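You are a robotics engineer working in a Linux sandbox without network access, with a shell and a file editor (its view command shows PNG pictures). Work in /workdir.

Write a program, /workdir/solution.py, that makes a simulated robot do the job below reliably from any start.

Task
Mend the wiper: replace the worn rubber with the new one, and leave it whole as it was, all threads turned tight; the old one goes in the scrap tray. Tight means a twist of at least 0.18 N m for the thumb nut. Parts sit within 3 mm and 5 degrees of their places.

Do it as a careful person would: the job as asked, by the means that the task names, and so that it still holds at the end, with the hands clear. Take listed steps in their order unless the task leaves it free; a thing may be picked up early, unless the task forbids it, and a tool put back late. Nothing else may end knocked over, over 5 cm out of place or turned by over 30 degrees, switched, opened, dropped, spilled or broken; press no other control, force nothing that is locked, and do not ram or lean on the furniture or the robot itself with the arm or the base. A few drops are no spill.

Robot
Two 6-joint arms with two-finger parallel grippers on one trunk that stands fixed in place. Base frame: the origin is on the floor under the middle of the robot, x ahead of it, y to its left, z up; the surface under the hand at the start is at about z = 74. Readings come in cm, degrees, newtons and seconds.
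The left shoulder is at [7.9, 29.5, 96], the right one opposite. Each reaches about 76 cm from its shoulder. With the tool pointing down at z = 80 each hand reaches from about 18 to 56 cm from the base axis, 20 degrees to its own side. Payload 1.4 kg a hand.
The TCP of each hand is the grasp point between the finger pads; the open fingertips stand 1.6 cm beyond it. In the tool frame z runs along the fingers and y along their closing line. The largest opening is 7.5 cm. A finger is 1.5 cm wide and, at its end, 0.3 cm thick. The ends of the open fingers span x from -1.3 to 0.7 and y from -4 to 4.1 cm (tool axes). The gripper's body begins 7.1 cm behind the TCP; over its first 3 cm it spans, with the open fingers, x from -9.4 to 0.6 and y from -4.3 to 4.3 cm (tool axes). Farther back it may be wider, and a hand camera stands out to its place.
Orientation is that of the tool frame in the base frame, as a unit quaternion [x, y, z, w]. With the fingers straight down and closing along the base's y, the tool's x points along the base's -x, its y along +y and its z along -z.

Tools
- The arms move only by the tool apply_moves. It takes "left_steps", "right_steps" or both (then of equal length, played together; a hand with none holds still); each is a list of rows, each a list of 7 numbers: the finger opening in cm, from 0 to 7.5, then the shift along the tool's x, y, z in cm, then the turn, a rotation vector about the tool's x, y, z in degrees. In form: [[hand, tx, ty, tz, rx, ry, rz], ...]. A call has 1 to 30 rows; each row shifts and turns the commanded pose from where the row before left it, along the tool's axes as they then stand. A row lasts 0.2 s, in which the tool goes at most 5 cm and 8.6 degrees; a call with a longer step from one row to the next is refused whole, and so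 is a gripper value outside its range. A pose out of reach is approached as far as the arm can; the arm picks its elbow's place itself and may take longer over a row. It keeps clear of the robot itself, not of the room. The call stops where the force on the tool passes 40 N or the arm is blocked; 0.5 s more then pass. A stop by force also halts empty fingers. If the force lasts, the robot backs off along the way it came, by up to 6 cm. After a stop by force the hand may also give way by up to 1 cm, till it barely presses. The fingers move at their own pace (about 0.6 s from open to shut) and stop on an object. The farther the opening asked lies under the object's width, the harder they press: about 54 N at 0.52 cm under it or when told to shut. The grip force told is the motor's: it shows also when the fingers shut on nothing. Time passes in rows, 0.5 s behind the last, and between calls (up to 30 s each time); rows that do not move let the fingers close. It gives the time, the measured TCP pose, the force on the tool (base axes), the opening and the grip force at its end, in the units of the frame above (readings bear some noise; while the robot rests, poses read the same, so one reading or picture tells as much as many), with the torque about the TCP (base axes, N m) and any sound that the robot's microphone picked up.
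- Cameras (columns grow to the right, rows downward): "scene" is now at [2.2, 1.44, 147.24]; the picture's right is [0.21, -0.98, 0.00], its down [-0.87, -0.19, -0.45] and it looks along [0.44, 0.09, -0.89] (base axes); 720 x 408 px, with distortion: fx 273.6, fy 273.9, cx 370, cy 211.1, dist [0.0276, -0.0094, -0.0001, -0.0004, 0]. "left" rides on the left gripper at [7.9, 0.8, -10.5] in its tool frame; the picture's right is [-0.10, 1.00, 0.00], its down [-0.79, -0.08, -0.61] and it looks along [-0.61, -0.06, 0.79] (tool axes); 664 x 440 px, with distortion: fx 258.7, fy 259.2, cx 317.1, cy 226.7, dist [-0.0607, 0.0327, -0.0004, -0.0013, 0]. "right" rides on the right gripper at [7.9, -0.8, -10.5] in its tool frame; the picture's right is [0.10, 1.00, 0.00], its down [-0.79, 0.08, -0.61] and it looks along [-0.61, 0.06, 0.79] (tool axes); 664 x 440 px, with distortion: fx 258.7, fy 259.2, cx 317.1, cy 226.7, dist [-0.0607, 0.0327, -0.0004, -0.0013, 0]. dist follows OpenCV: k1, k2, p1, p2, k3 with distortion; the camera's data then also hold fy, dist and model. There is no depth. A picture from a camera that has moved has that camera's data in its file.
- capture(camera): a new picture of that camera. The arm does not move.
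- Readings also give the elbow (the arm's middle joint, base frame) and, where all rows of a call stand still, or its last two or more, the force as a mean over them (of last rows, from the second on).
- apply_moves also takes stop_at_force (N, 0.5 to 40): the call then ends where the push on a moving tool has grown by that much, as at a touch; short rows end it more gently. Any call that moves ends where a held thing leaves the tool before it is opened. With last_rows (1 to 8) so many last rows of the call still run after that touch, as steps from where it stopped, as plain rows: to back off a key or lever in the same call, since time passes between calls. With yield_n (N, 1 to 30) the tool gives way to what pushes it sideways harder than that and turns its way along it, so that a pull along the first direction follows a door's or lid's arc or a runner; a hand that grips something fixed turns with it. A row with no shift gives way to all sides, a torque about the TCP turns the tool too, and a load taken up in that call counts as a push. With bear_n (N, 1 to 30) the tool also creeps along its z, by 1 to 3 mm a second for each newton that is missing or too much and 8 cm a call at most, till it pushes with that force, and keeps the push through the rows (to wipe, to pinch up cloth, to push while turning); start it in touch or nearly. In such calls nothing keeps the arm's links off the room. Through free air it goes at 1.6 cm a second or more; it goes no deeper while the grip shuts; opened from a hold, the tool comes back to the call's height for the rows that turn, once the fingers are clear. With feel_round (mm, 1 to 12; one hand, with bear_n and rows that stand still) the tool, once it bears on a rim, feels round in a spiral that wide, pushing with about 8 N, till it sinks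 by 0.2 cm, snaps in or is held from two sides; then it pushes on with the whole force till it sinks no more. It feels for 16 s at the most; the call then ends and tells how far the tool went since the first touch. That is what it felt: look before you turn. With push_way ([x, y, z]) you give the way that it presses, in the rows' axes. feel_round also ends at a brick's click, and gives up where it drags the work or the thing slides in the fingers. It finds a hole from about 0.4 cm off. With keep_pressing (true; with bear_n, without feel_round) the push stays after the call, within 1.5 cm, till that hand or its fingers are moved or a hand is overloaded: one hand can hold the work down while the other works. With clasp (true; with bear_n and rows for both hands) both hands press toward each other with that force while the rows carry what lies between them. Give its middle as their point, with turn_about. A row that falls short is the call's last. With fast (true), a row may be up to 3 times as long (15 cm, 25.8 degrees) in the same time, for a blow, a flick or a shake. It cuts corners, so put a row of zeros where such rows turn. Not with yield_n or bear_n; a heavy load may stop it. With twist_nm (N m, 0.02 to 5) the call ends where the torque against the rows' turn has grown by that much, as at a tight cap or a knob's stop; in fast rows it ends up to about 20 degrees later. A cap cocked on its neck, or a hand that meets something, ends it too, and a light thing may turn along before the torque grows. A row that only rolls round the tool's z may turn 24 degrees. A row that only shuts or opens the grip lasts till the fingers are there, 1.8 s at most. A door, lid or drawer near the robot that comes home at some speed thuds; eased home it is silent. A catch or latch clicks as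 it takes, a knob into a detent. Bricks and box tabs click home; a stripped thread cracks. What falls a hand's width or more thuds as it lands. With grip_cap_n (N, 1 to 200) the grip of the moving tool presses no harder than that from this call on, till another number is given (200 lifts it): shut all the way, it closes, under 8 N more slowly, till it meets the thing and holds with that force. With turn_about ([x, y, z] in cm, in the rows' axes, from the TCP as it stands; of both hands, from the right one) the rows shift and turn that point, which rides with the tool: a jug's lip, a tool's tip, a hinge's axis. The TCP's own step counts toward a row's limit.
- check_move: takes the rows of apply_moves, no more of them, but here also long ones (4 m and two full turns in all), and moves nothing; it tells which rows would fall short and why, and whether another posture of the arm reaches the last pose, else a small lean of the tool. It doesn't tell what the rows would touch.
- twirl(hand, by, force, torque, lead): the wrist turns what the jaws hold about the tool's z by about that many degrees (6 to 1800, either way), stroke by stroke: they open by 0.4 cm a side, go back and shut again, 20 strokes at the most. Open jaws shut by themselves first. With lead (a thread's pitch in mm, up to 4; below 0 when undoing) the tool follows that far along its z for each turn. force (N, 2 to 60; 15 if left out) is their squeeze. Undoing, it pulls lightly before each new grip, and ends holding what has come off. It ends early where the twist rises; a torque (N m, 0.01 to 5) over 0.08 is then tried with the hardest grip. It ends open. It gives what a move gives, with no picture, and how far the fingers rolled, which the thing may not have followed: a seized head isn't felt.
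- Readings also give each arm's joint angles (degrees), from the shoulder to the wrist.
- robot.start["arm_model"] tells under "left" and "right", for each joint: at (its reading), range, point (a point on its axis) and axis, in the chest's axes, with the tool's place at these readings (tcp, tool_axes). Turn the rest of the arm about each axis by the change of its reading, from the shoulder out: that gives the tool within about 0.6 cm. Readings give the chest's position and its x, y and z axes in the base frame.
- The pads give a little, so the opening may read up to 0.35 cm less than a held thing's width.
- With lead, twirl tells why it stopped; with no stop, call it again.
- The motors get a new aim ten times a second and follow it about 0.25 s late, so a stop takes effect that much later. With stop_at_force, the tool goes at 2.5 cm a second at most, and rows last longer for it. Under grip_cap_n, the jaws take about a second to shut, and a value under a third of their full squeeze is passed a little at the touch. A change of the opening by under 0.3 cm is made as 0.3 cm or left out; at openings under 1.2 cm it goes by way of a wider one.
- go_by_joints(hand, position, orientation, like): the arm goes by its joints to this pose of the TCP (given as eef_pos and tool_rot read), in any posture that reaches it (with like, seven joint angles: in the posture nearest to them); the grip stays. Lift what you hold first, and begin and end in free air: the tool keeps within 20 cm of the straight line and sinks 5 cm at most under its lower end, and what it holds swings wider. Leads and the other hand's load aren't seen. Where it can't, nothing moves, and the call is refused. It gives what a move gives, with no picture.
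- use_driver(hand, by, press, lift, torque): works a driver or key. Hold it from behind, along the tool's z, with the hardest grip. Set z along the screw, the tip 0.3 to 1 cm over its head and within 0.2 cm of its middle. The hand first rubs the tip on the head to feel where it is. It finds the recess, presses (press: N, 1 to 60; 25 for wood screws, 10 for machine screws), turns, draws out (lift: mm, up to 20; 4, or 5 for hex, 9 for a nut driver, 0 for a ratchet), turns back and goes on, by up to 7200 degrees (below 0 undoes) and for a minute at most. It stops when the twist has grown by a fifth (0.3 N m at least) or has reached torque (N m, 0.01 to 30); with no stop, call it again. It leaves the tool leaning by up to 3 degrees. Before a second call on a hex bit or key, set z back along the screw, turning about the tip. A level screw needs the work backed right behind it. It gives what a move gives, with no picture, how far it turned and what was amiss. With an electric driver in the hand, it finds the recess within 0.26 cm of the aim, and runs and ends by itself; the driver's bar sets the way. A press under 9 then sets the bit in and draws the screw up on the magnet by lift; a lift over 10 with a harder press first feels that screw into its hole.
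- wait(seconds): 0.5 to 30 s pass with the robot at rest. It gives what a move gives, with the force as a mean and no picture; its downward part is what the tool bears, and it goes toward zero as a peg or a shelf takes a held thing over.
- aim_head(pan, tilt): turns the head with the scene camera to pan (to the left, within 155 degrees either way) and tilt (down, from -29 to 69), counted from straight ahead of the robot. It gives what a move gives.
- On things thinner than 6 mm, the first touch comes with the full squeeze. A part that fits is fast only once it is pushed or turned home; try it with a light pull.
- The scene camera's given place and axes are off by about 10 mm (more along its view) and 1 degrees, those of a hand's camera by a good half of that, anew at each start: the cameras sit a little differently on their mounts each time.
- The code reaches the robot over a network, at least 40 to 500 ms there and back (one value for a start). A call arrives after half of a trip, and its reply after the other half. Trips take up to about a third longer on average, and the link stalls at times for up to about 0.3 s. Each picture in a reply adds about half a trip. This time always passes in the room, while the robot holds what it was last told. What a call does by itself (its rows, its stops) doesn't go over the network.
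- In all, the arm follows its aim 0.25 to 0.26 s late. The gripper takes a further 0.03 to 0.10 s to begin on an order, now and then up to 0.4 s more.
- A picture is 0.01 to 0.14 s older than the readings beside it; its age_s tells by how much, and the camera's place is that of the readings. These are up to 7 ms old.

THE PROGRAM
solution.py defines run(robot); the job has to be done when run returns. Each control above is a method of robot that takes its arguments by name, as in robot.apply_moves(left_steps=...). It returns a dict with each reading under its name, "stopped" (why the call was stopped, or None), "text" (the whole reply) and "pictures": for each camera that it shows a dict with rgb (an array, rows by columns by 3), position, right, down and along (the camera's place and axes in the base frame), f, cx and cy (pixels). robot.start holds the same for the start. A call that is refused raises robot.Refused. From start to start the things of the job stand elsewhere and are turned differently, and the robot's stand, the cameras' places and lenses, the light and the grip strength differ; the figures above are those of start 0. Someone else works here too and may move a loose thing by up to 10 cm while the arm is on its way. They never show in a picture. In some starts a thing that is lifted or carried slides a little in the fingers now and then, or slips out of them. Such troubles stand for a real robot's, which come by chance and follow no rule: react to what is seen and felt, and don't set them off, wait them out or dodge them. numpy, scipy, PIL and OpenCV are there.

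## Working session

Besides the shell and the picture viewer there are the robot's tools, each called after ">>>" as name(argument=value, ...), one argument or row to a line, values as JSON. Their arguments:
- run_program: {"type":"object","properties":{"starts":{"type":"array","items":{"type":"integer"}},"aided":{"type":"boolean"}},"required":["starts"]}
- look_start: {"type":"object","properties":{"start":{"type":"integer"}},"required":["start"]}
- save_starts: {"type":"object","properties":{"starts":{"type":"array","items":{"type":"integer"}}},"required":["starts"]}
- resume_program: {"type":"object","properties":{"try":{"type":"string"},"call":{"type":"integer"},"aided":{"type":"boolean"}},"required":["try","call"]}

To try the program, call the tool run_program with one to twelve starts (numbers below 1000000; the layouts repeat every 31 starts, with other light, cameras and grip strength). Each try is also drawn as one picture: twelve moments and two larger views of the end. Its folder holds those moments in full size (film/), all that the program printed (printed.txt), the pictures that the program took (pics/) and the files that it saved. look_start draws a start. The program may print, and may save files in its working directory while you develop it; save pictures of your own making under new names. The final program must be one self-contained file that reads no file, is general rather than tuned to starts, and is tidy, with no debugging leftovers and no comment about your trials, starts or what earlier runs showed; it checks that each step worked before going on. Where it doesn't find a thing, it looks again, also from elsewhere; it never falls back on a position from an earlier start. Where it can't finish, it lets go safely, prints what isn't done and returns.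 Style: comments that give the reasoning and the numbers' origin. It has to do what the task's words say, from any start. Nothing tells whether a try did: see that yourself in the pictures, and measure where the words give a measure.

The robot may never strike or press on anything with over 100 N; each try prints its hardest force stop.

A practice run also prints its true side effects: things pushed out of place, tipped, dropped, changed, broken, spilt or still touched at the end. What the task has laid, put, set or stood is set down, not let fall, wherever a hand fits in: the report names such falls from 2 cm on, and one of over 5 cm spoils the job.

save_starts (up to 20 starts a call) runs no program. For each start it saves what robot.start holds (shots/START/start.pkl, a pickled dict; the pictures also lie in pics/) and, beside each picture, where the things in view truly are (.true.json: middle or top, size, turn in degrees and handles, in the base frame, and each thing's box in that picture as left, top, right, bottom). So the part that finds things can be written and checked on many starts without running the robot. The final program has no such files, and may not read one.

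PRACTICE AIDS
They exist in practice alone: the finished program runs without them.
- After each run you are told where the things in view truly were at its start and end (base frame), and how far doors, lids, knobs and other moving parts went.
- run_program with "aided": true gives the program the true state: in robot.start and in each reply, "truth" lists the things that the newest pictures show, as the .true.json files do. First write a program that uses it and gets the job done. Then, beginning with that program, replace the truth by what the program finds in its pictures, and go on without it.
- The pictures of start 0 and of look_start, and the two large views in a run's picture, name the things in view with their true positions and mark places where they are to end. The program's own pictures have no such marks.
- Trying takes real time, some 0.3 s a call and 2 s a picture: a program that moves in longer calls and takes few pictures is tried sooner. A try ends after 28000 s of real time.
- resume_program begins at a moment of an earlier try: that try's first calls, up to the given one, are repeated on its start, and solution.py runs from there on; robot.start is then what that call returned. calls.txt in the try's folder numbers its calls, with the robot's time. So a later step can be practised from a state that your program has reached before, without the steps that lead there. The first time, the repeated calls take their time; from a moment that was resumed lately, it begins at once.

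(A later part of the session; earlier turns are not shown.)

View /tmp/m.png

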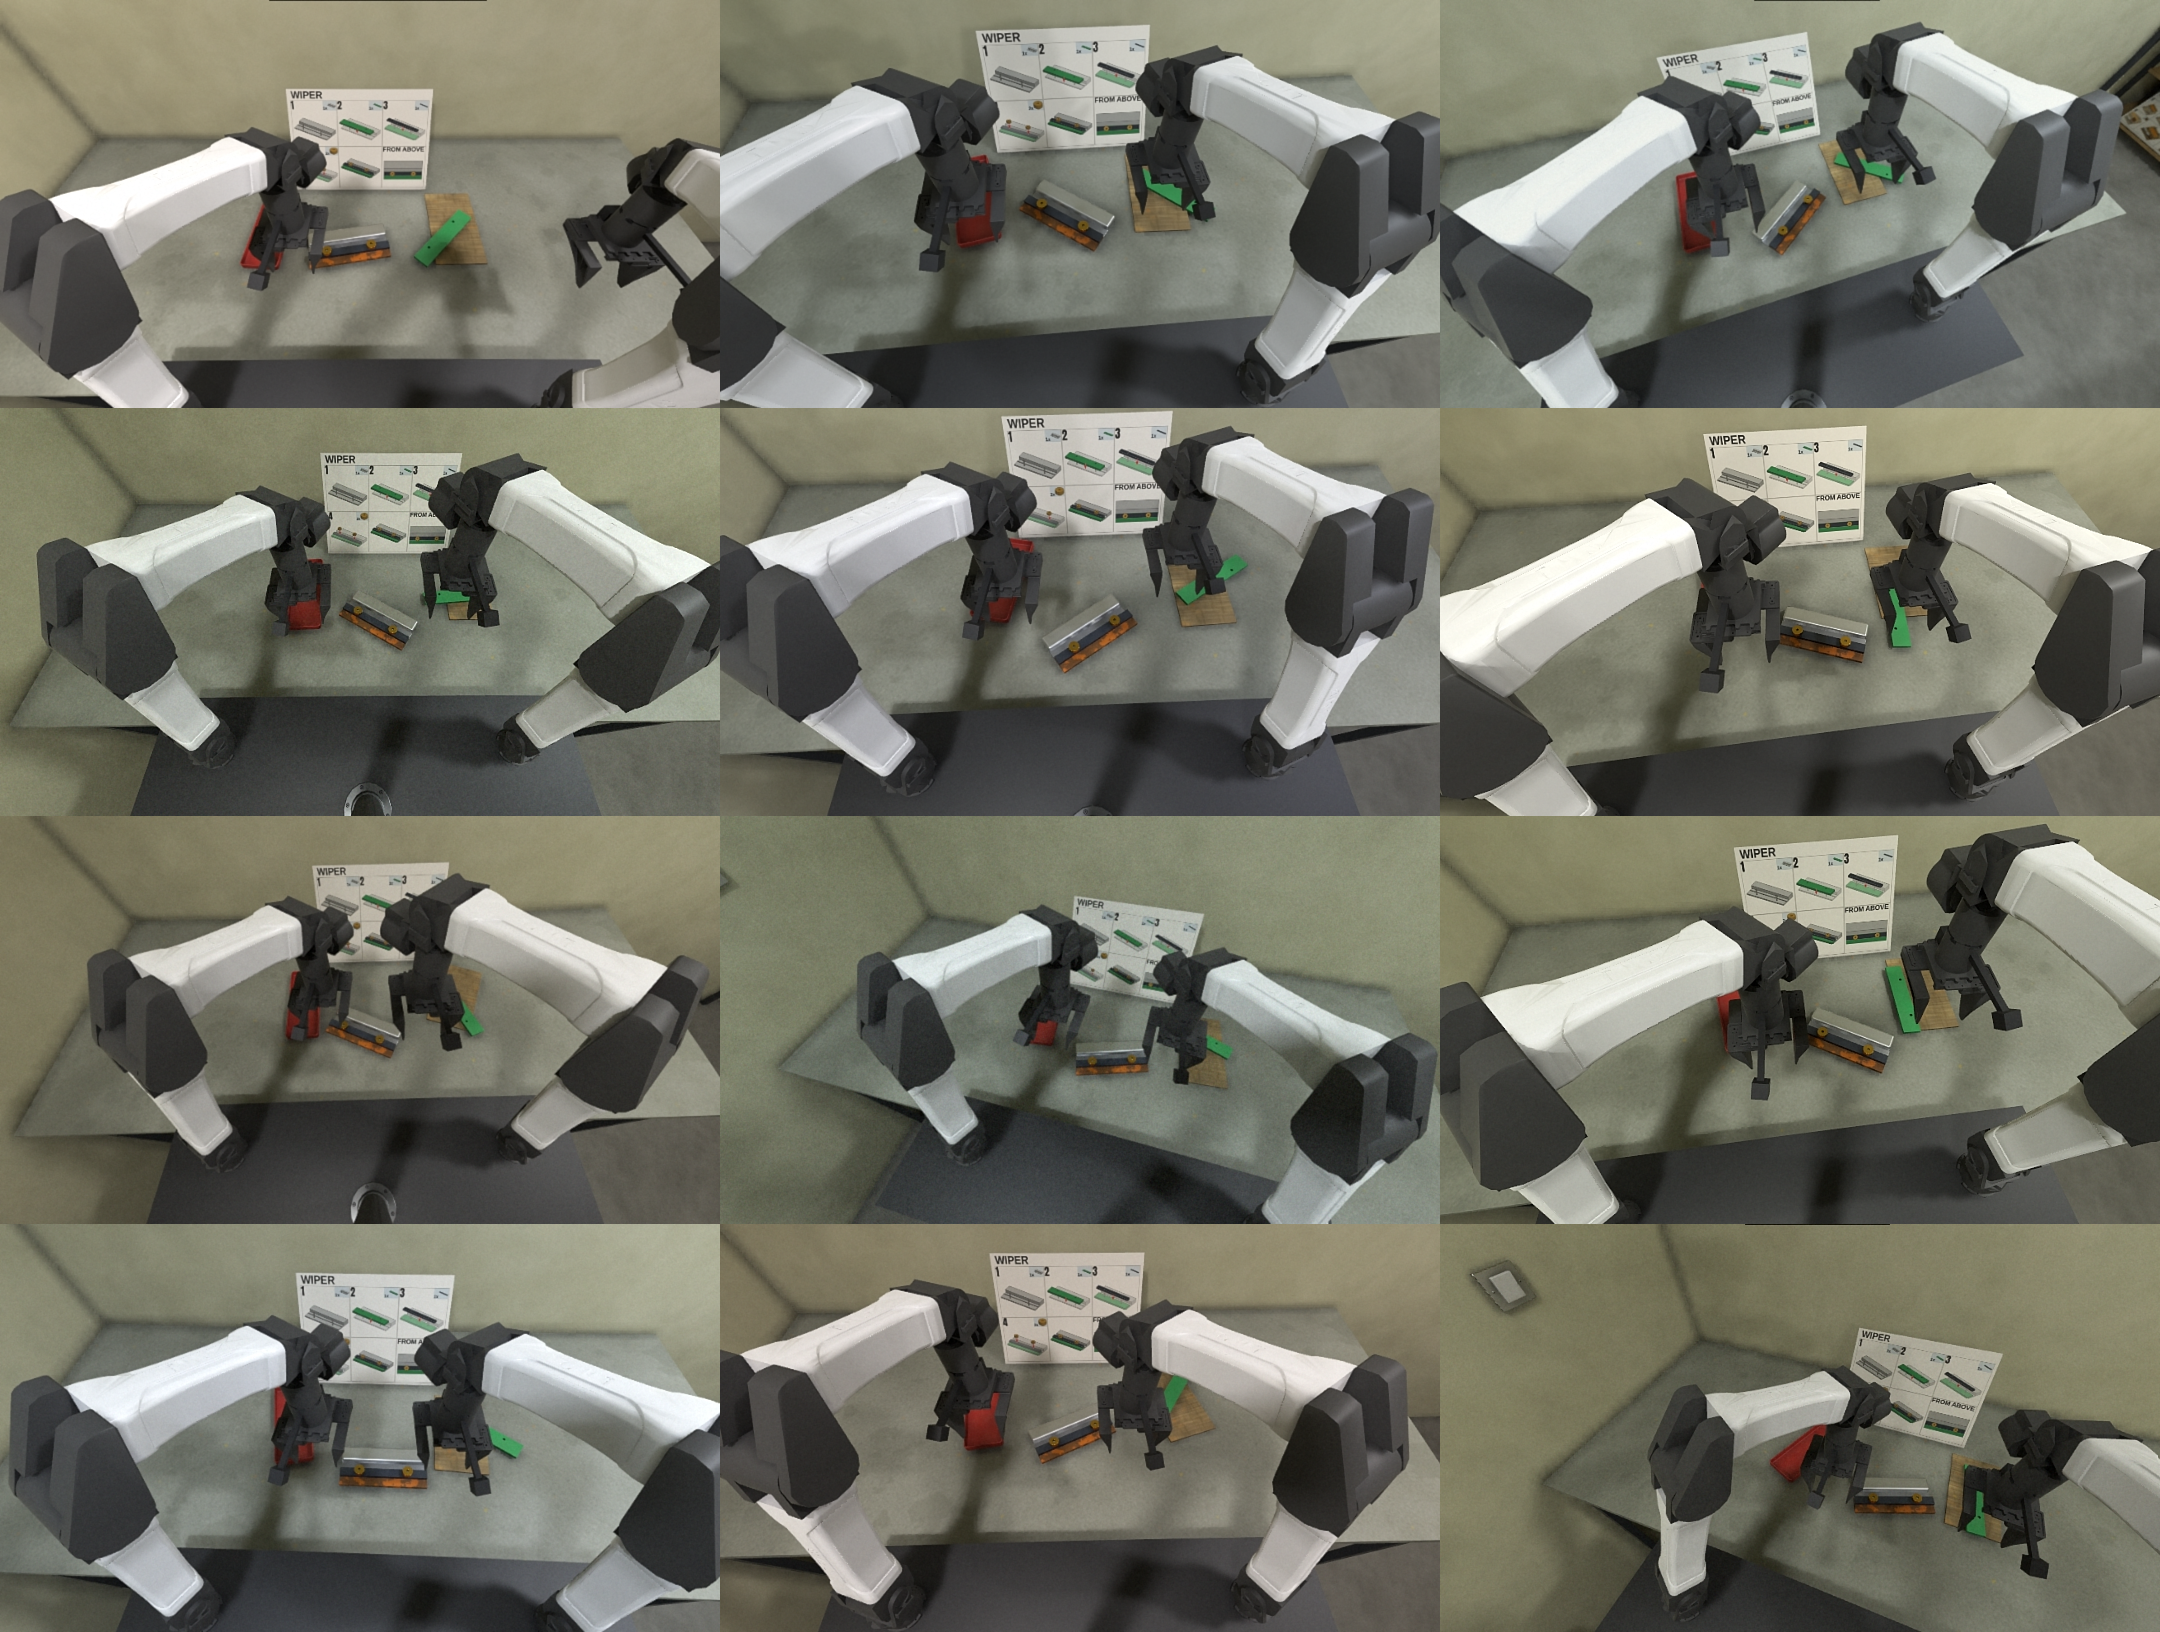

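```bash
cd /workdir; cat > /tmp/z.py <<'E'
from PIL import Image
a=Image.open('shots/2/pics/000_scene.png').crop((250,15,440,160)).resize((1140,870),Image.LANCZOS)
a.save('/tmp/a.png')
im=Image.new('RGB',(664*3,440*4))
for i in range(6):
    for j,c in enumerate(['left','right']):
        k=i*2+j
        im.paste(Image.open(f'shots/{i}/pics/000_{c}.png'),((k%3)*664,(k//3)*440))
im.save('/tmp/m.png')
E
python3 /tmp/z.py
```

```text
(no output)
```

View /tmp/a.png

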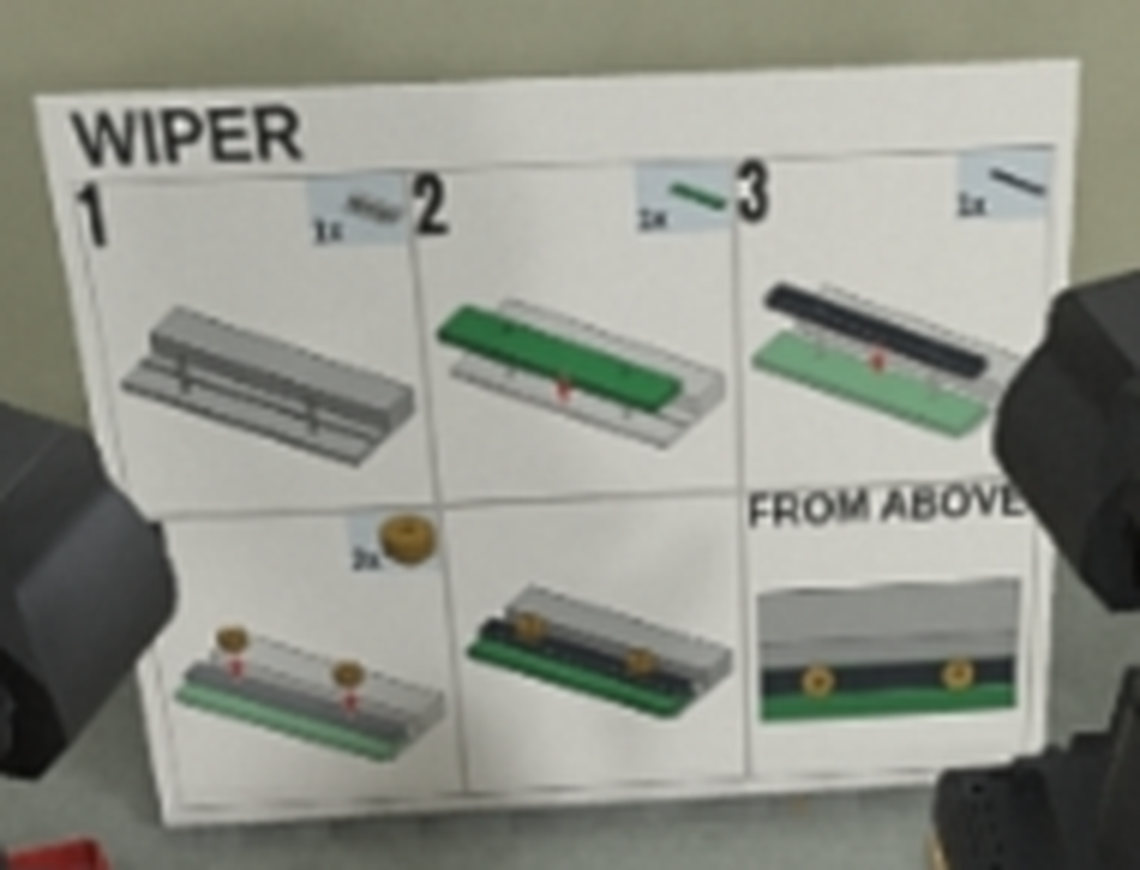

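View /tmp/m.png

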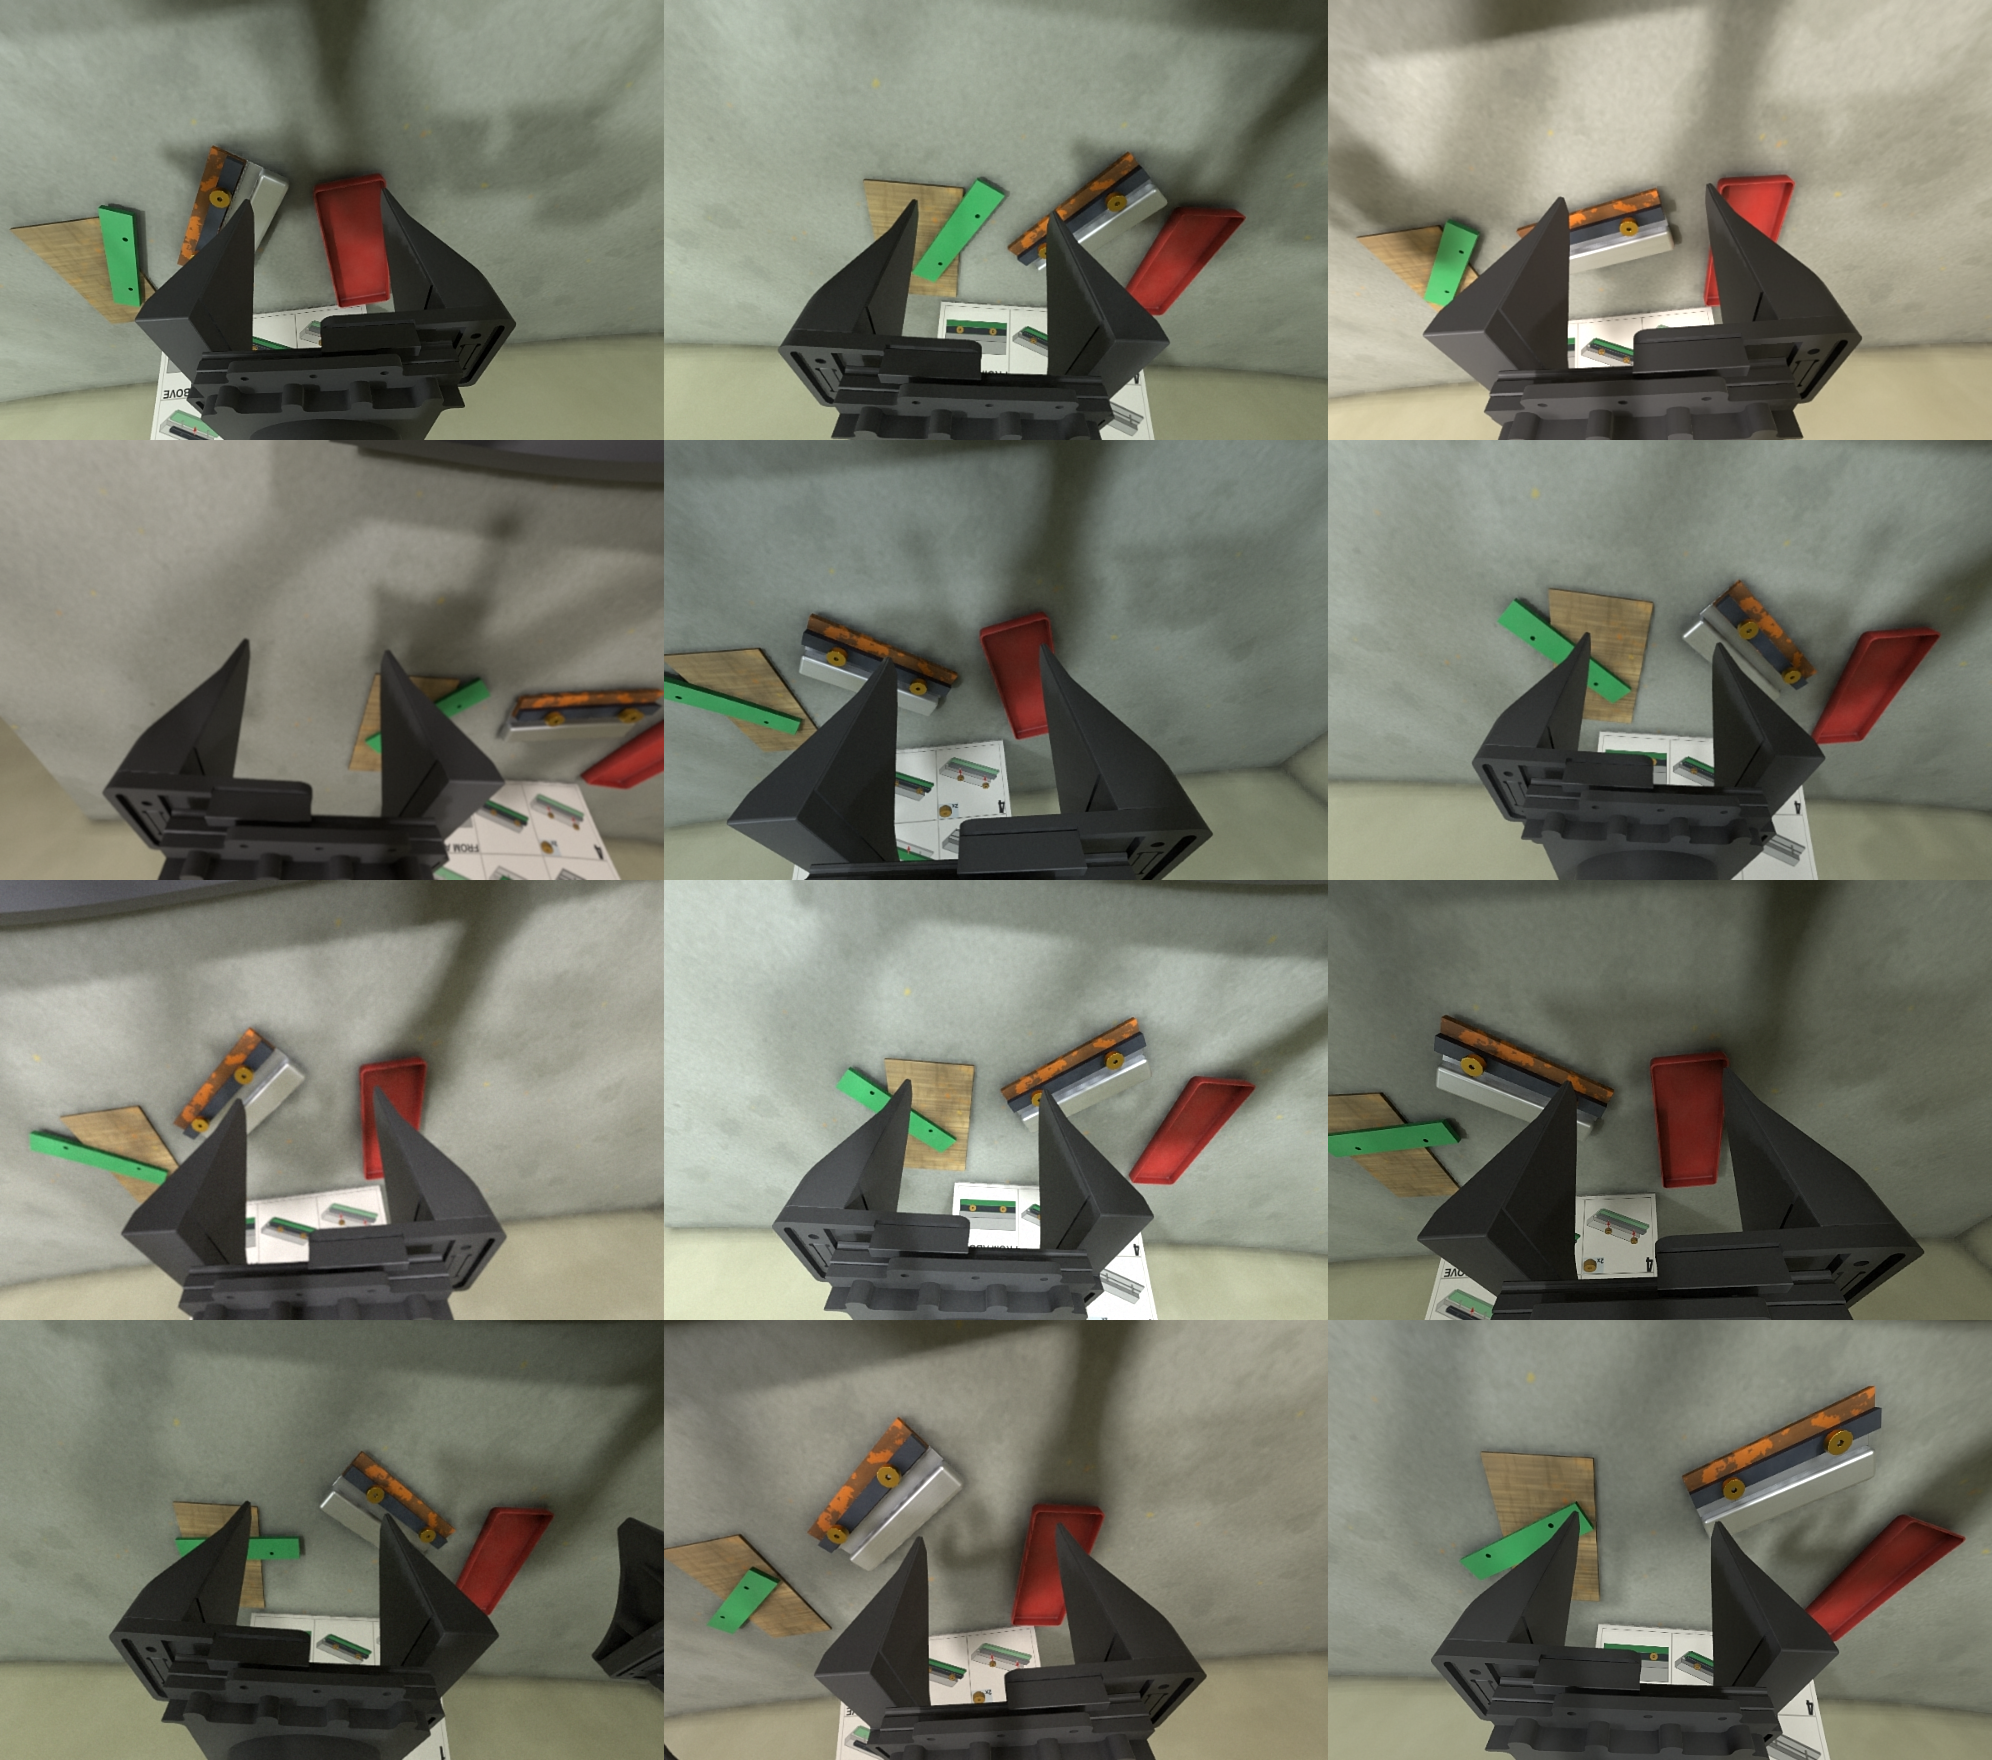

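```bash
mkdir -p /workdir/dev && cd /workdir && cat > solution.py <<'E'
import numpy as np, pickle, os, sys
from scipy.spatial.transform import Rotation as Rot
LOG=[]
def pose(r,h):
    return np.array(r[h+'_eef_pos'],float), Rot.from_quat(r[h+'_tool_rot']).as_matrix()
def down(yaw,pitch=0):
    return Rot.from_euler('z',yaw,degrees=True).as_matrix()@np.diag([-1.,1,-1])@Rot.from_euler('y',pitch,degrees=True).as_matrix()
def rows(p0,R0,p1,R1,g,step=3,ang=7):
    rv=Rot.from_matrix(R0.T@R1).as_rotvec()
    n=int(max(1,np.ceil(np.linalg.norm(p1-p0)/step),np.ceil(np.degrees(np.linalg.norm(rv))/ang)))
    out=[];R=R0
    for i in range(n):
        out.append([g,*(R.T@(p1-p0)/n),*np.degrees(rv/n)])
        R=R@Rot.from_rotvec(rv/n).as_matrix()
    return [[float(x) for x in r] for r in out]
def run(robot):
    print(os.getcwd(),os.listdir('.'),os.path.exists('/workdir/dev'),[m for m in dir(robot) if not m.startswith('_')])
    r=robot.start
    cmd={h:pose(r,h) for h in ('left','right')}
    def go(h,p,R,g=7.5,**k):
        rr=rows(*cmd[h],np.array(p,float),R,g)
        r=robot.apply_moves(**{h+'_steps':rr},**k)
        cmd[h]=(np.array(p,float),R)
        q,Q=pose(r,h)
        print(h,r['time_s'],'cmd',p,'err',(q-p).round(2),np.degrees(Rot.from_matrix(Q@R.T).as_rotvec()).round(1),'F',r[h+'_force'],r[h+'_moment'],r['stopped'],list(r['pictures']),r[h+'_joint angles'])
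        LOG.append(r)
        return r
    r=go('left',[30,30,96],down(0))
    print(r['text'])
    print(r.keys())
    go('right',[34,-1,90],down(0))
    go('right',[34,-1,90],down(0))
    go('right',[37.7,-1,85],down(0))
    go('right',[37.7,-1,85],down(0),g=4)
    go('right',[37.7,-1,85],down(0),g=2.6)
    go('right',[37.7,-1,85],down(0),g=0)
    go('right',[37.7,-7,82],down(0))
    go('right',[37.7,-7,84],down(90))
    go('right',[37.7,0,84],down(90))
    go('right',[37.7,-10,83],down(90,-25))
    go('right',[37.7,-1,84],down(0,-25))
    go('right',[37.7,-1,84],down(0,25))
    go('right',[50,-28,88],down(0))
    r=robot.capture(camera='right');print(r['text'],r.keys());LOG.append(r)
    r=robot.wait(seconds=1);print(r['text'])
    pickle.dump(LOG,open('log.pkl','wb'))
E
```

```text
(no output)
```

>>> run_program(
  starts=[10],
  aided=true,
)

```text
start 10: the program ran to its end; ended at 25 s after 16 calls; force stops 0; side effects: none; picture: runs/003_start10/film.png
truly, at the start (base frame, cm): wiper handle middle [40.7, -1.1, 75.8], turned -90.0 degrees; new rubber middle [51.9, -28.2, 75.0], turned -125.0 degrees; clamp bar middle [37.7, -1.1, 76.0], turned -90.0 degrees; thumb nut middle [37.7, 4.9, 77.2], turned -90.0 degrees; thumb nut middle [37.7, -7.1, 77.2], turned -90.0 degrees; worn rubber middle [36.7, -1.1, 75.0], turned -90.0 degrees; scrap top [53.3, 24.6, 74.4], turned -79.0 degrees; spare rubber board middle [52.0, -22.3, 74.3], turned -94.0 degrees; scrap tray middle [53.3, 24.6, 75.1], turned -79.0 degrees
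truly, at the end (base frame, cm): wiper handle middle [40.7, -1.1, 75.8], turned -90.0 degrees; new rubber middle [51.9, -28.2, 75.0], turned -125.0 degrees; clamp bar middle [37.7, -1.1, 76.0], turned -90.0 degrees; thumb nut middle [37.7, 4.9, 77.2], turned -90.0 degrees; thumb nut middle [37.7, -7.1, 77.2], turned -90.0 degrees; worn rubber middle [36.7, -1.1, 75.0], turned -90.0 degrees; scrap top [53.3, 24.6, 74.4], turned -79.0 degrees; spare rubber board middle [52.0, -22.3, 74.3], turned -94.0 degrees; scrap tray middle [53.3, 24.6, 75.1], turned -79.0 degrees; wiper leaflet middle [78.5, 2.5, 87.3], turned -90.0 degrees
.7, 0.0, 67.5, 67.0, 90.1, 39.3]
right 6.5 cmd [37.7, -1, 85] err [-0.45 -0.26  0.72] [-0.3  0.5 -0.3] F [-3.0, -2.0, -0.2] [-0.03, 0.02, -0.04] None [] [38.9, 46.7, 0.0, 67.1, 66.8, 90.1, 39.2]
right 7.5 cmd [37.7, -1, 85] err [-0.41 -0.24  0.72] [-0.3  0.3 -0.3] F [-2.0, -1.5, 0.0] [-0.04, 0.04, -0.01] None [] [38.9, 46.7, 0.0, 67.1, 66.8, 90.1, 39.2]
right 8.5 cmd [37.7, -1, 85] err [-0.35 -0.2   0.71] [-0.3  0.2 -0.3] F [-0.8, -2.2, -0.1] [-0.05, 0.03, -0.04] None [] [38.9, 46.7, 0.0, 67.1, 66.6, 90.0, 39.2]
right 9.7 cmd [37.7, -7, 82] err [-0.81 -0.18 -0.7 ] [-1.7  2.4 -0.9] F [3.5, 2.6, -1.2] [0.03, 0.07, -0.04] None [] [32.9, 43.3, 0.0, 84.0, 55.7, 90.2, 33.7]
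right 12.9 cmd [37.7, -7, 84] err [ 0.23 -0.15 -0.97] [-0.6  0.6 -2.1] F [2.9, 1.9, -0.9] [-0.03, -0.03, -0.01] None [] [40.3, 39.9, 0.0, 85.3, 55.6, 90.1, -47.6]
right 14.1 cmd [37.7, 0, 84] err [0.32 0.3  0.2 ] [ 1.2 -1.1  0.8] F [-2.0, -2.4, -0.7] [0.01, -0.06, 0.03] None [] [47.4, 48.6, 0.0, 66.9, 62.8, 90.0, -43.4]
right 15.5 cmd [37.7, -10, 83] err [-0.73 -1.02 -0.9 ] [-3.7  2.6 -2.2] F [2.9, 0.3, -0.8] [0.01, 0.08, -0.05] None [] [28.3, 25.5, 0.0, 110.1, 35.3, 70.6, -57.5]
right 18.7 cmd [37.7, -1, 84] err [0.12 0.08 0.28] [ 1.3 -0.5  2.3] F [-2.5, -3.6, -0.2] [0.04, -0.05, 0.05] None [] [44.9, 29.8, 0.0, 99.4, 30.7, 106.1, 40.0]
right 20.9 cmd [37.7, -1, 84] err [0.1  0.02 0.37] [ -0.1 -10.4  -0.3] F [-5.6, -3.8, 0.7] [-0.01, -0.04, -0.04] None [] [35.8, 64.9, 0.0, 40.2, 86.8, 81.5, 35.3]
right 23.6 cmd [50, -28, 88] err [-1.8   0.12  0.69] [ 0.2 -6.4 -1.3] F [3.7, -0.4, -0.2] [0.02, 0.05, -0.02] None [] [2.5, 39.9, 0.0, 71.2, 62.5, 90.1, 3.8]
taken dict_keys(['stopped', 'text', 'taken', 'truth', 'pictures'])
time_s: 25.2
left_eef_pos: [29.73, 30.18, 95.99]
left_tool_rot: [-0.005, 1.0, 0.006, -0.008]
left_force: [2.7, 0.1, 0.4]
left_mean force: [2.08, -0.15, 0.48]
left_moment: [0.05, 0.04, 0.01]
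left_gripper_width: 7.5
left_finger_force: 0.0
left_joint angles: [-0.1, 3.1, 0.0, 106.2, 71.6, 90.7, 0.6]
left_elbow: [9.39, 30.01, 122.4]
right_eef_pos: [48.22, -27.91, 88.7]
right_tool_rot: [0.009, 0.998, 0.002, 0.056]
right_force: [3.0, -0.2, -0.7]
right_mean force: [2.83, 0.31, -0.35]
right_moment: [0.01, 0.04, -0.02]
right_gripper_width: 7.5
right_finger_force: 0.0
right_joint angles: [2.5, 39.8, 0.0, 71.2, 62.5, 90.1, 3.5]
right_elbow: [24.89, -29.21, 116.29]
chest position: [-0.02, 0.01, 96.01]
chest axes: [[1.0, 0.0, 0.0], [0.0, 1.0, 0.0], [0.0, 0.0, 1.0]]
head pan, tilt: [1.9, 56.4]
```

```bash
cd /workdir; ls -R runs | head -40; cat runs/003_start10/printed.txt | head -50; cat runs/003_start10/calls.txt
```

```text
runs:
003_start10

runs/003_start10:
calls.txt
film
film.png
log.pkl
pics
printed.txt
solution.py

runs/003_start10/film:
00_0s.png
01_0s.png
02_6s.png
03_6s.png
04_13s.png
05_13s.png
06_19s.png
07_19s.png
08_25s.png
09_25s.png
10_25s.png
11_25s.png

runs/003_start10/pics:
000_left.json
000_left.png
000_right.json
000_right.png
000_scene.json
000_scene.png
018_right.json
018_right.png
/workdir/runs/003_start10 ['.link', 'solution.py', 'printed.txt', 'pics'] True ['Refused', 'start']
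left 1.8 cmd [30, 30, 96] err [-0.09  0.02  0.01] [0.8 0.8 1.9] F [3.5, 0.2, 0.9] [-0.01, -0.01, 0.04] None [] [0.1, 3.3, 0.0, 105.8, 71.6, 90.8, 2.1]
time_s: 1.8
left_eef_pos: [29.91, 30.02, 96.01]
left_tool_rot: [-0.017, 1.0, 0.007, -0.007]
left_force: [3.5, 0.2, 0.9]
left_moment: [-0.01, -0.01, 0.04]
left_gripper_width: 7.5
left_finger_force: 0.1
left_joint angles: [0.1, 3.3, 0.0, 105.8, 71.6, 90.8, 2.1]
left_elbow: [9.5, 29.98, 122.39]
right_eef_pos: [30.69, -13.02, 95.76]
right_tool_rot: [-0.008, 1.0, -0.001, 0.003]
right_force: [-0.2, 0.0, 0.3]
right_moment: [-0.01, 0.01, 0.03]
right_gripper_width: 7.5
right_finger_force: 0.0
right_joint angles: [30.4, 14.1, 0.0, 93.7, 71.9, 90.2, 29.6]
right_elbow: [13.3, -25.69, 121.6]
left joints allow a turn about the tool's z of: [120.0, -120.0]
chest position: [-0.02, 0.01, 96.01]
chest axes: [[1.0, 0.0, 0.0], [0.0, 1.0, 0.0], [0.0, 0.0, 1.0]]
head pan, tilt: [1.9, 56.4]
dict_keys(['stopped', 'text', 'time_s', 'left_eef_pos', 'left_tool_rot', 'left_force', 'left_moment', 'left_gripper_width', 'left_finger_force', 'left_joint angles', 'left_elbow', 'right_eef_pos', 'right_tool_rot', 'right_force', 'right_moment', 'right_gripper_width', 'right_finger_force', 'right_joint angles', 'right_elbow', "left joints allow a turn about the tool's z of", 'chest position', 'chest axes', 'head pan, tilt', 'truth', 'pictures'])
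right 3.4 cmd [34, -1, 90] err [-0.25 -0.58  0.37] [-0.2  0.3  1. ] F [-4.1, -2.0, -0.2] [-0.09, -0.01, 0.02] None [] [41.6, 37.3, 0.0, 72.4, 70.7, 90.0, 40.6]
right 4.2 cmd [34, -1, 90] err [-0.25 -0.51  0.42] [-0.2  0.2  0.5] F [-3.2, -3.6, -0.6] [0.02, 0.0, 0.01] None [] [41.6, 37.3, 0.0, 72.3, 70.7, 90.0, 41.1]
right 5.5 cmd [37.7, -1, 85] err [-0.65 -0.41  0.6 ] [-0.8  0.9 -0.3] F [-5.1, -3.3, 0.1] [0.0, 0.03, -0.05] None [] [38.9, 46.7, 0.0, 67.5, 67.0, 90.1, 39.3]
right 6.5 cmd [37.7, -1, 85] err [-0.45 -0.26  0.72] [-0.3  0.5 -0.3] F [-3.0, -2.0, -0.2] [-0.03, 0.02, -0.04] None [] [38.9, 46.7, 0.0, 67.1, 66.8, 90.1, 39.2]
right 7.5 cmd [37.7, -1, 85] err [-0.41 -0.24  0.72] [-0.3  0.3 -0.3] F [-2.0, -1.5, 0.0] [-0.04, 0.04, -0.01] None [] [38.9, 46.7, 0.0, 67.1, 66.8, 90.1, 39.2]
right 8.5 cmd [37.7, -1, 85] err [-0.35 -0.2   0.71] [-0.3  0.2 -0.3] F [-0.8, -2.2, -0.1] [-0.05, 0.03, -0.04] None [] [38.9, 46.7, 0.0, 67.1, 66.6, 90.0, 39.2]
right 9.7 cmd [37.7, -7, 82] err [-0.81 -0.18 -0.7 ] [-1.7  2.4 -0.9] F [3.5, 2.6, -1.2] [0.03, 0.07, -0.04] None [] [32.9, 43.3, 0.0, 84.0, 55.7, 90.2, 33.7]
right 12.9 cmd [37.7, -7, 84] err [ 0.23 -0.15 -0.97] [-0.6  0.6 -2.1] F [2.9, 1.9, -0.9] [-0.03, -0.03, -0.01] None [] [40.3, 39.9, 0.0, 85.3, 55.6, 90.1, -47.6]
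right 14.1 cmd [37.7, 0, 84] err [0.32 0.3  0.2 ] [ 1.2 -1.1  0.8] F [-2.0, -2.4, -0.7] [0.01, -0.06, 0.03] None [] [47.4, 48.6, 0.0, 66.9, 62.8, 90.0, -43.4]
right 15.5 cmd [37.7, -10, 83] err [-0.73 -1.02 -0.9 ] [-3.7  2.6 -2.2] F [2.9, 0.3, -0.8] [0.01, 0.08, -0.05] None [] [28.3, 25.5, 0.0, 110.1, 35.3, 70.6, -57.5]
right 18.7 cmd [37.7, -1, 84] err [0.12 0.08 0.28] [ 1.3 -0.5  2.3] F [-2.5, -3.6, -0.2] [0.04, -0.05, 0.05] None [] [44.9, 29.8, 0.0, 99.4, 30.7, 106.1, 40.0]
right 20.9 cmd [37.7, -1, 84] err [0.1  0.02 0.37] [ -0.1 -10.4  -0.3] F [-5.6, -3.8, 0.7] [-0.01, -0.04, -0.04] None [] [35.8, 64.9, 0.0, 40.2, 86.8, 81.5, 35.3]
right 23.6 cmd [50, -28, 88] err [-1.8   0.12  0.69] [ 0.2 -6.4 -1.3] F [3.7, -0.4, -0.2] [0.02, 0.05, -0.02] None [] [2.5, 39.9, 0.0, 71.2, 62.5, 90.1, 3.8]
taken dict_keys(['stopped', 'text', 'taken', 'truth', 'pictures'])
time_s: 25.2
left_eef_pos: [29.73, 30.18, 95.99]
left_tool_rot: [-0.005, 1.0, 0.006, -0.008]
left_force: [2.7, 0.1, 0.4]
left_mean force: [2.08, -0.15, 0.48]
left_moment: [0.05, 0.04, 0.01]
left_gripper_width: 7.5
left_finger_force: 0.0
left_joint angles: [-0.1, 3.1, 0.0, 106.2, 71.6, 90.7, 0.6]
left_elbow: [9.39, 30.01, 122.4]
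right_eef_pos: [48.22, -27.91, 88.7]
right_tool_rot: [0.009, 0.998, 0.002, 0.056]
1 1.8 s apply_moves
2 3.4 s apply_moves
3 4.2 s apply_moves
4 5.5 s apply_moves
5 6.5 s apply_moves
6 7.5 s apply_moves
7 8.5 s apply_moves
8 9.7 s apply_moves
9 12.9 s apply_moves
10 14.1 s apply_moves
11 15.5 s apply_moves
12 18.7 s apply_moves
13 20.9 s apply_moves
14 23.6 s apply_moves
15 23.6 s capture
16 25.2 s wait
```

View /workdir/runs/003_start10/film.png

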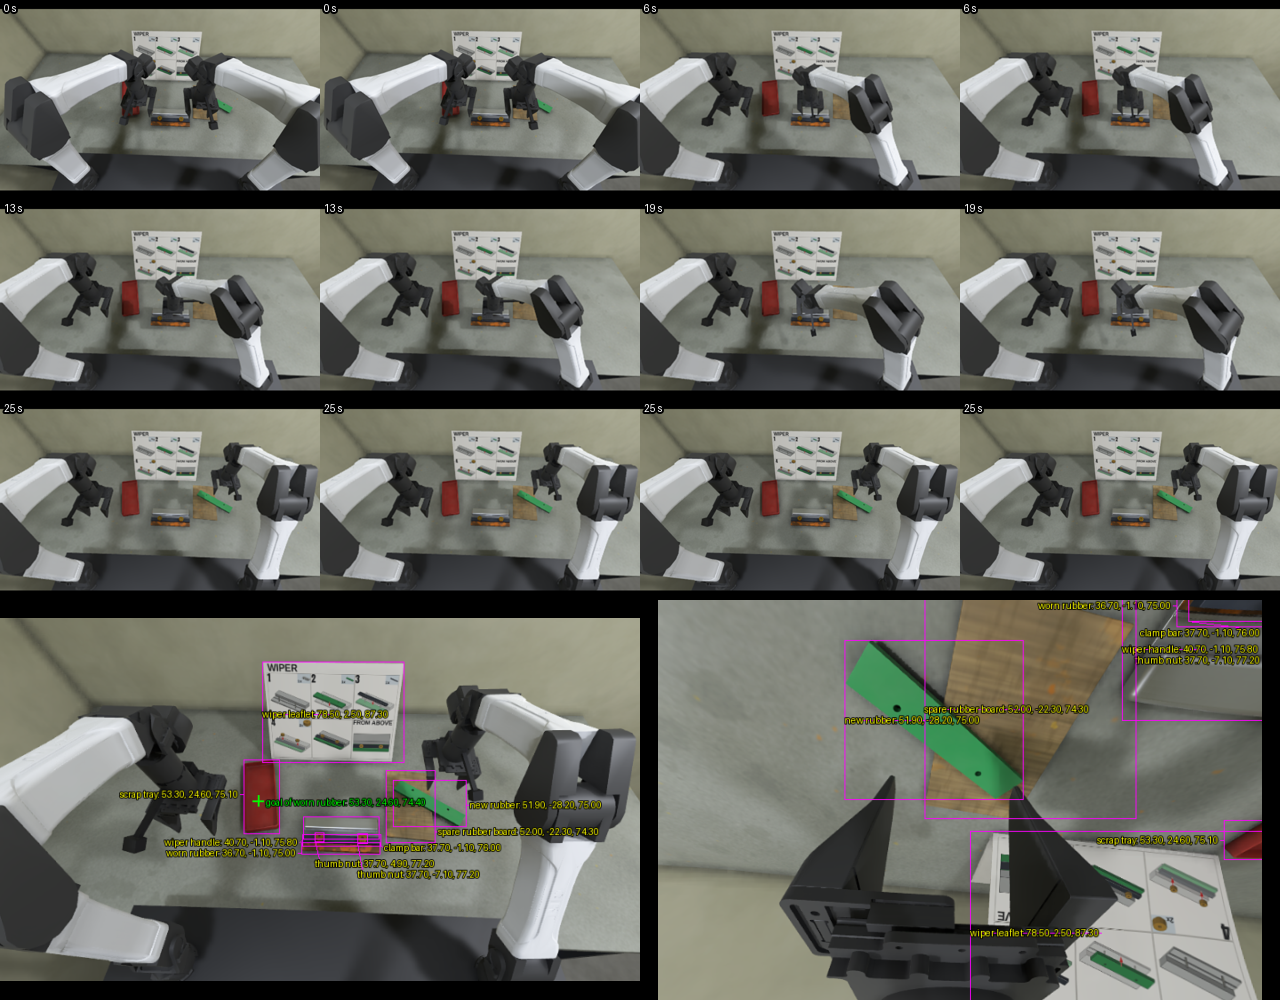

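```bash
cd /workdir && cat > dev/base.py <<'E'
import numpy as np, pickle, os, sys
from scipy.spatial.transform import Rotation as Rot
np.set_printoptions(suppress=True,linewidth=200,precision=3)
def pose(r,h):
    return np.array(r[h+'_eef_pos'],float), Rot.from_quat(r[h+'_tool_rot']).as_matrix()
def down(yaw,pitch=0):
    return Rot.from_euler('z',yaw,degrees=True).as_matrix()@np.diag([-1.,1,-1])@Rot.from_euler('y',pitch,degrees=True).as_matrix()
def rows(p0,R0,p1,R1,g,step=3,ang=7):
    rv=Rot.from_matrix(R0.T@R1).as_rotvec()
    n=int(max(1,np.ceil(np.linalg.norm(p1-p0)/step),np.ceil(np.degrees(np.linalg.norm(rv))/ang)))
    out=[];R=R0
    for i in range(n):
        out.append([g,*(R.T@(p1-p0)/n),*np.degrees(rv/n)])
        R=R@Rot.from_rotvec(rv/n).as_matrix()
    return [[float(x) for x in r] for r in out]
class B:
    def __init__(s,robot):
        s.robot=robot; s.r=robot.start; s.cmd={h:pose(s.r,h) for h in ('left','right')}; s.log=[('start',robot.start)]; s.g={'left':7.5,'right':7.5}
    def show(s,h,tag=''):
        r=s.r;p,R=s.cmd[h];q,Q=pose(r,h)
        print(tag,h[0],r['time_s'],'cmd',p.round(2),'err',(q-p).round(2),np.degrees(Rot.from_matrix(Q@R.T).as_rotvec()).round(1),'F',r[h+'_force'],r[h+'_moment'],r['stopped'],r[h+'_gripper_width'],r[h+'_joint angles'])
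    def go(s,h,p,R,g=None,step=3,**k):
        if g is not None: s.g[h]=g
        p=np.array(p,float)
        rr=rows(*s.cmd[h],p,R,s.g[h],step)
        s.r=s.robot.apply_moves(**{h+'_steps':rr},**k)
        s.cmd[h]=(p,R); s.show(h); s.log.append(('move',h,s.cmd[h],s.r))
        return s.r
    def cap(s,c):
        r=s.robot.capture(camera=c); s.log.append(('cap',c,r,s.r)); return r
    def save(s): pickle.dump(s.log,open('log.pkl','wb'))
E
cat > solution.py <<'E'
import sys; sys.path.insert(0,'/workdir/dev')
from base import *
def run(robot):
    b=B(robot)
    b.go('left',[30,30,96],down(0))
    def v(*a,**k):
        b.go('right',*a,**k); b.cap('right')
    v([34,-1,90],down(0))
    v([37.7,-1,85],down(0))
    v([37.7,-1,85],down(0),g=4)
    v([37.7,-1,85],down(0),g=2.6)
    v([37.7,-1,85],down(0),g=0)
    v([37.7,-7,82],down(0),g=7.5)
    v([37.7,-7,84],down(90))
    v([37.7,0,84],down(90))
    v([37.7,-10,83],down(90,-25))
    v([37.7,-1,84],down(0,-25))
    v([34,-1,82],down(0,-45))
    v([40,-1,82],down(0))
    v([37.7,-7,84],down(0))
    print('steps')
    p=np.array([37.7,-7,84.])
    for ax in range(3):
        for d in [1]*6+[-1]*12+[1]*6:
            p[ax]+=0.3*d
            b.go('right',p.copy(),down(0))
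    b.save()
E
```

```text
(no output)
```

>>> run_program(
  starts=[10],
  aided=true,
)

```text
start 10: the program ran to its end; ended at 80 s after 99 calls; force stops 0; side effects: none; picture: runs/004_start10/film.png
truly, at the start (base frame, cm): wiper handle middle [40.7, -1.1, 75.8], turned -90.0 degrees; new rubber middle [51.9, -28.2, 75.0], turned -125.0 degrees; clamp bar middle [37.7, -1.1, 76.0], turned -90.0 degrees; thumb nut middle [37.7, 4.9, 77.2], turned -90.0 degrees; thumb nut middle [37.7, -7.1, 77.2], turned -90.0 degrees; worn rubber middle [36.7, -1.1, 75.0], turned -90.0 degrees; scrap top [53.3, 24.6, 74.4], turned -79.0 degrees; spare rubber board middle [52.0, -22.3, 74.3], turned -94.0 degrees; scrap tray middle [53.3, 24.6, 75.1], turned -79.0 degrees
truly, at the end (base frame, cm): wiper handle middle [40.7, -1.1, 75.8], turned -90.0 degrees; new rubber middle [51.9, -28.2, 75.0], turned -125.0 degrees; clamp bar middle [37.7, -1.1, 76.0], turned -90.0 degrees; thumb nut middle [37.7, 4.9, 77.2], turned -90.0 degrees; thumb nut middle [37.7, -7.1, 77.2], turned -90.0 degrees; worn rubber middle [36.7, -1.1, 75.0], turned -90.0 degrees; scrap top [53.3, 24.6, 74.4], turned -79.0 degrees; spare rubber board middle [52.0, -22.3, 74.3], turned -94.0 degrees; scrap tray middle [53.3, 24.6, 75.1], turned -79.0 degrees; wiper leaflet middle [78.5, 2.5, 87.3], turned -90.0 degrees
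0.7  0.1] F [-0.5, -0.4, 0.0] [-0.01, 0.01, 0.01] None 7.5 [32.1, 39.7, 0.0, 81.5, 59.9, 90.5, 32.0]
 r 69.3 cmd [37.7 -7.  84.6] err [ 0.03 -0.5   0.07] [-0.9  0.3  0.1] F [1.0, 0.2, 0.1] [-0.08, 0.02, 0.02] None 7.5 [32.1, 39.8, 0.0, 81.6, 59.5, 90.5, 32.0]
 r 70.1 cmd [37.7 -7.  84.3] err [ 0.24 -0.37  0.35] [-0.6 -0.1  0.1] F [0.9, 0.2, 0.7] [-0.05, 0.0, 0.0] None 7.5 [32.1, 39.8, 0.0, 81.6, 58.9, 90.5, 32.0]
 r 70.8 cmd [37.7 -7.  84. ] err [ 0.38 -0.32  0.54] [-0.3 -0.5  0.1] F [2.0, 0.5, 0.9] [-0.02, 0.05, 0.03] None 7.5 [32.1, 39.8, 0.0, 81.7, 58.4, 90.5, 32.0]
 r 71.6 cmd [37.7 -7.  83.7] err [ 0.32 -0.32  0.61] [-0.3 -0.5  0.1] F [1.1, -0.3, 2.5] [-0.01, 0.03, 0.02] None 7.5 [32.1, 39.8, 0.0, 82.3, 57.8, 90.5, 32.0]
 r 72.4 cmd [37.7 -7.  83.4] err [ 0.44 -0.24  0.79] [-0.1 -0.8  0.1] F [1.0, 0.4, 2.5] [-0.03, 0.04, 0.03] None 7.5 [32.1, 39.8, 0.0, 82.5, 57.1, 90.5, 32.0]
 r 73.2 cmd [37.7 -7.  83.1] err [ 0.53 -0.19  0.98] [ 0.  -1.   0.1] F [0.6, 0.5, 1.7] [-0.04, 0.02, 0.01] None 7.5 [32.1, 39.8, 0.0, 82.7, 56.6, 90.5, 32.0]
 r 74.0 cmd [37.7 -7.  82.8] err [ 0.58 -0.15  1.11] [ 0.1 -1.3  0.1] F [-0.1, -0.7, 2.3] [-0.02, 0.0, 0.02] None 7.5 [32.2, 39.8, 0.0, 83.0, 56.1, 90.5, 32.1]
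 r 74.8 cmd [37.7 -7.  82.5] err [ 0.46 -0.21  1.13] [ 0.1 -1.1  0.1] F [-0.1, -0.2, 2.0] [-0.05, -0.01, 0.03] None 7.5 [32.2, 39.9, 0.0, 83.6, 55.5, 90.5, 32.1]
 r 75.5 cmd [37.7 -7.  82.2] err [ 0.45 -0.17  1.22] [ 0.1 -1.3  0.1] F [0.6, -0.9, 2.0] [-0.04, 0.07, 0.02] None 7.5 [32.2, 40.0, 0.0, 84.0, 55.0, 90.5, 32.1]
 r 76.3 cmd [37.7 -7.  82.5] err [ 0.47 -0.15  0.91] [ 0.2 -1.3  0.1] F [0.3, -0.5, 0.6] [0.01, 0.04, 0.01] None 7.5 [32.2, 40.0, 0.0, 84.0, 54.9, 90.5, 32.1]
 r 77.1 cmd [37.7 -7.  82.8] err [ 0.46 -0.15  0.62] [ 0.2 -1.3  0.1] F [-1.9, -1.7, 0.3] [-0.03, -0.03, 0.01] None 7.5 [32.2, 40.0, 0.0, 83.9, 55.0, 90.5, 32.1]
 r 77.9 cmd [37.7 -7.  83.1] err [ 0.44 -0.16  0.33] [ 0.1 -1.3  0.1] F [-1.4, -1.5, -0.2] [0.0, 0.0, 0.03] None 7.5 [32.2, 40.0, 0.0, 83.9, 55.0, 90.5, 32.1]
 r 78.7 cmd [37.7 -7.  83.4] err [ 0.37 -0.22  0.07] [ 0.  -1.   0.1] F [-1.4, -2.0, -1.4] [0.0, -0.05, 0.03] None 7.5 [32.2, 40.0, 0.0, 83.9, 55.3, 90.5, 32.1]
 r 79.5 cmd [37.7 -7.  83.7] err [ 0.17 -0.34 -0.21] [-0.3 -0.6  0.1] F [-1.4, -1.5, -0.2] [0.02, -0.04, 0.04] None 7.5 [32.2, 40.0, 0.0, 83.9, 55.8, 90.5, 32.1]
 r 80.2 cmd [37.7 -7.  84. ] err [-0.02 -0.47 -0.44] [-0.6 -0.1  0.1] F [-1.7, -1.2, -0.8] [0.0, -0.07, 0.04] None 7.5 [32.2, 39.9, 0.0, 83.9, 56.4, 90.5, 32.1]
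```

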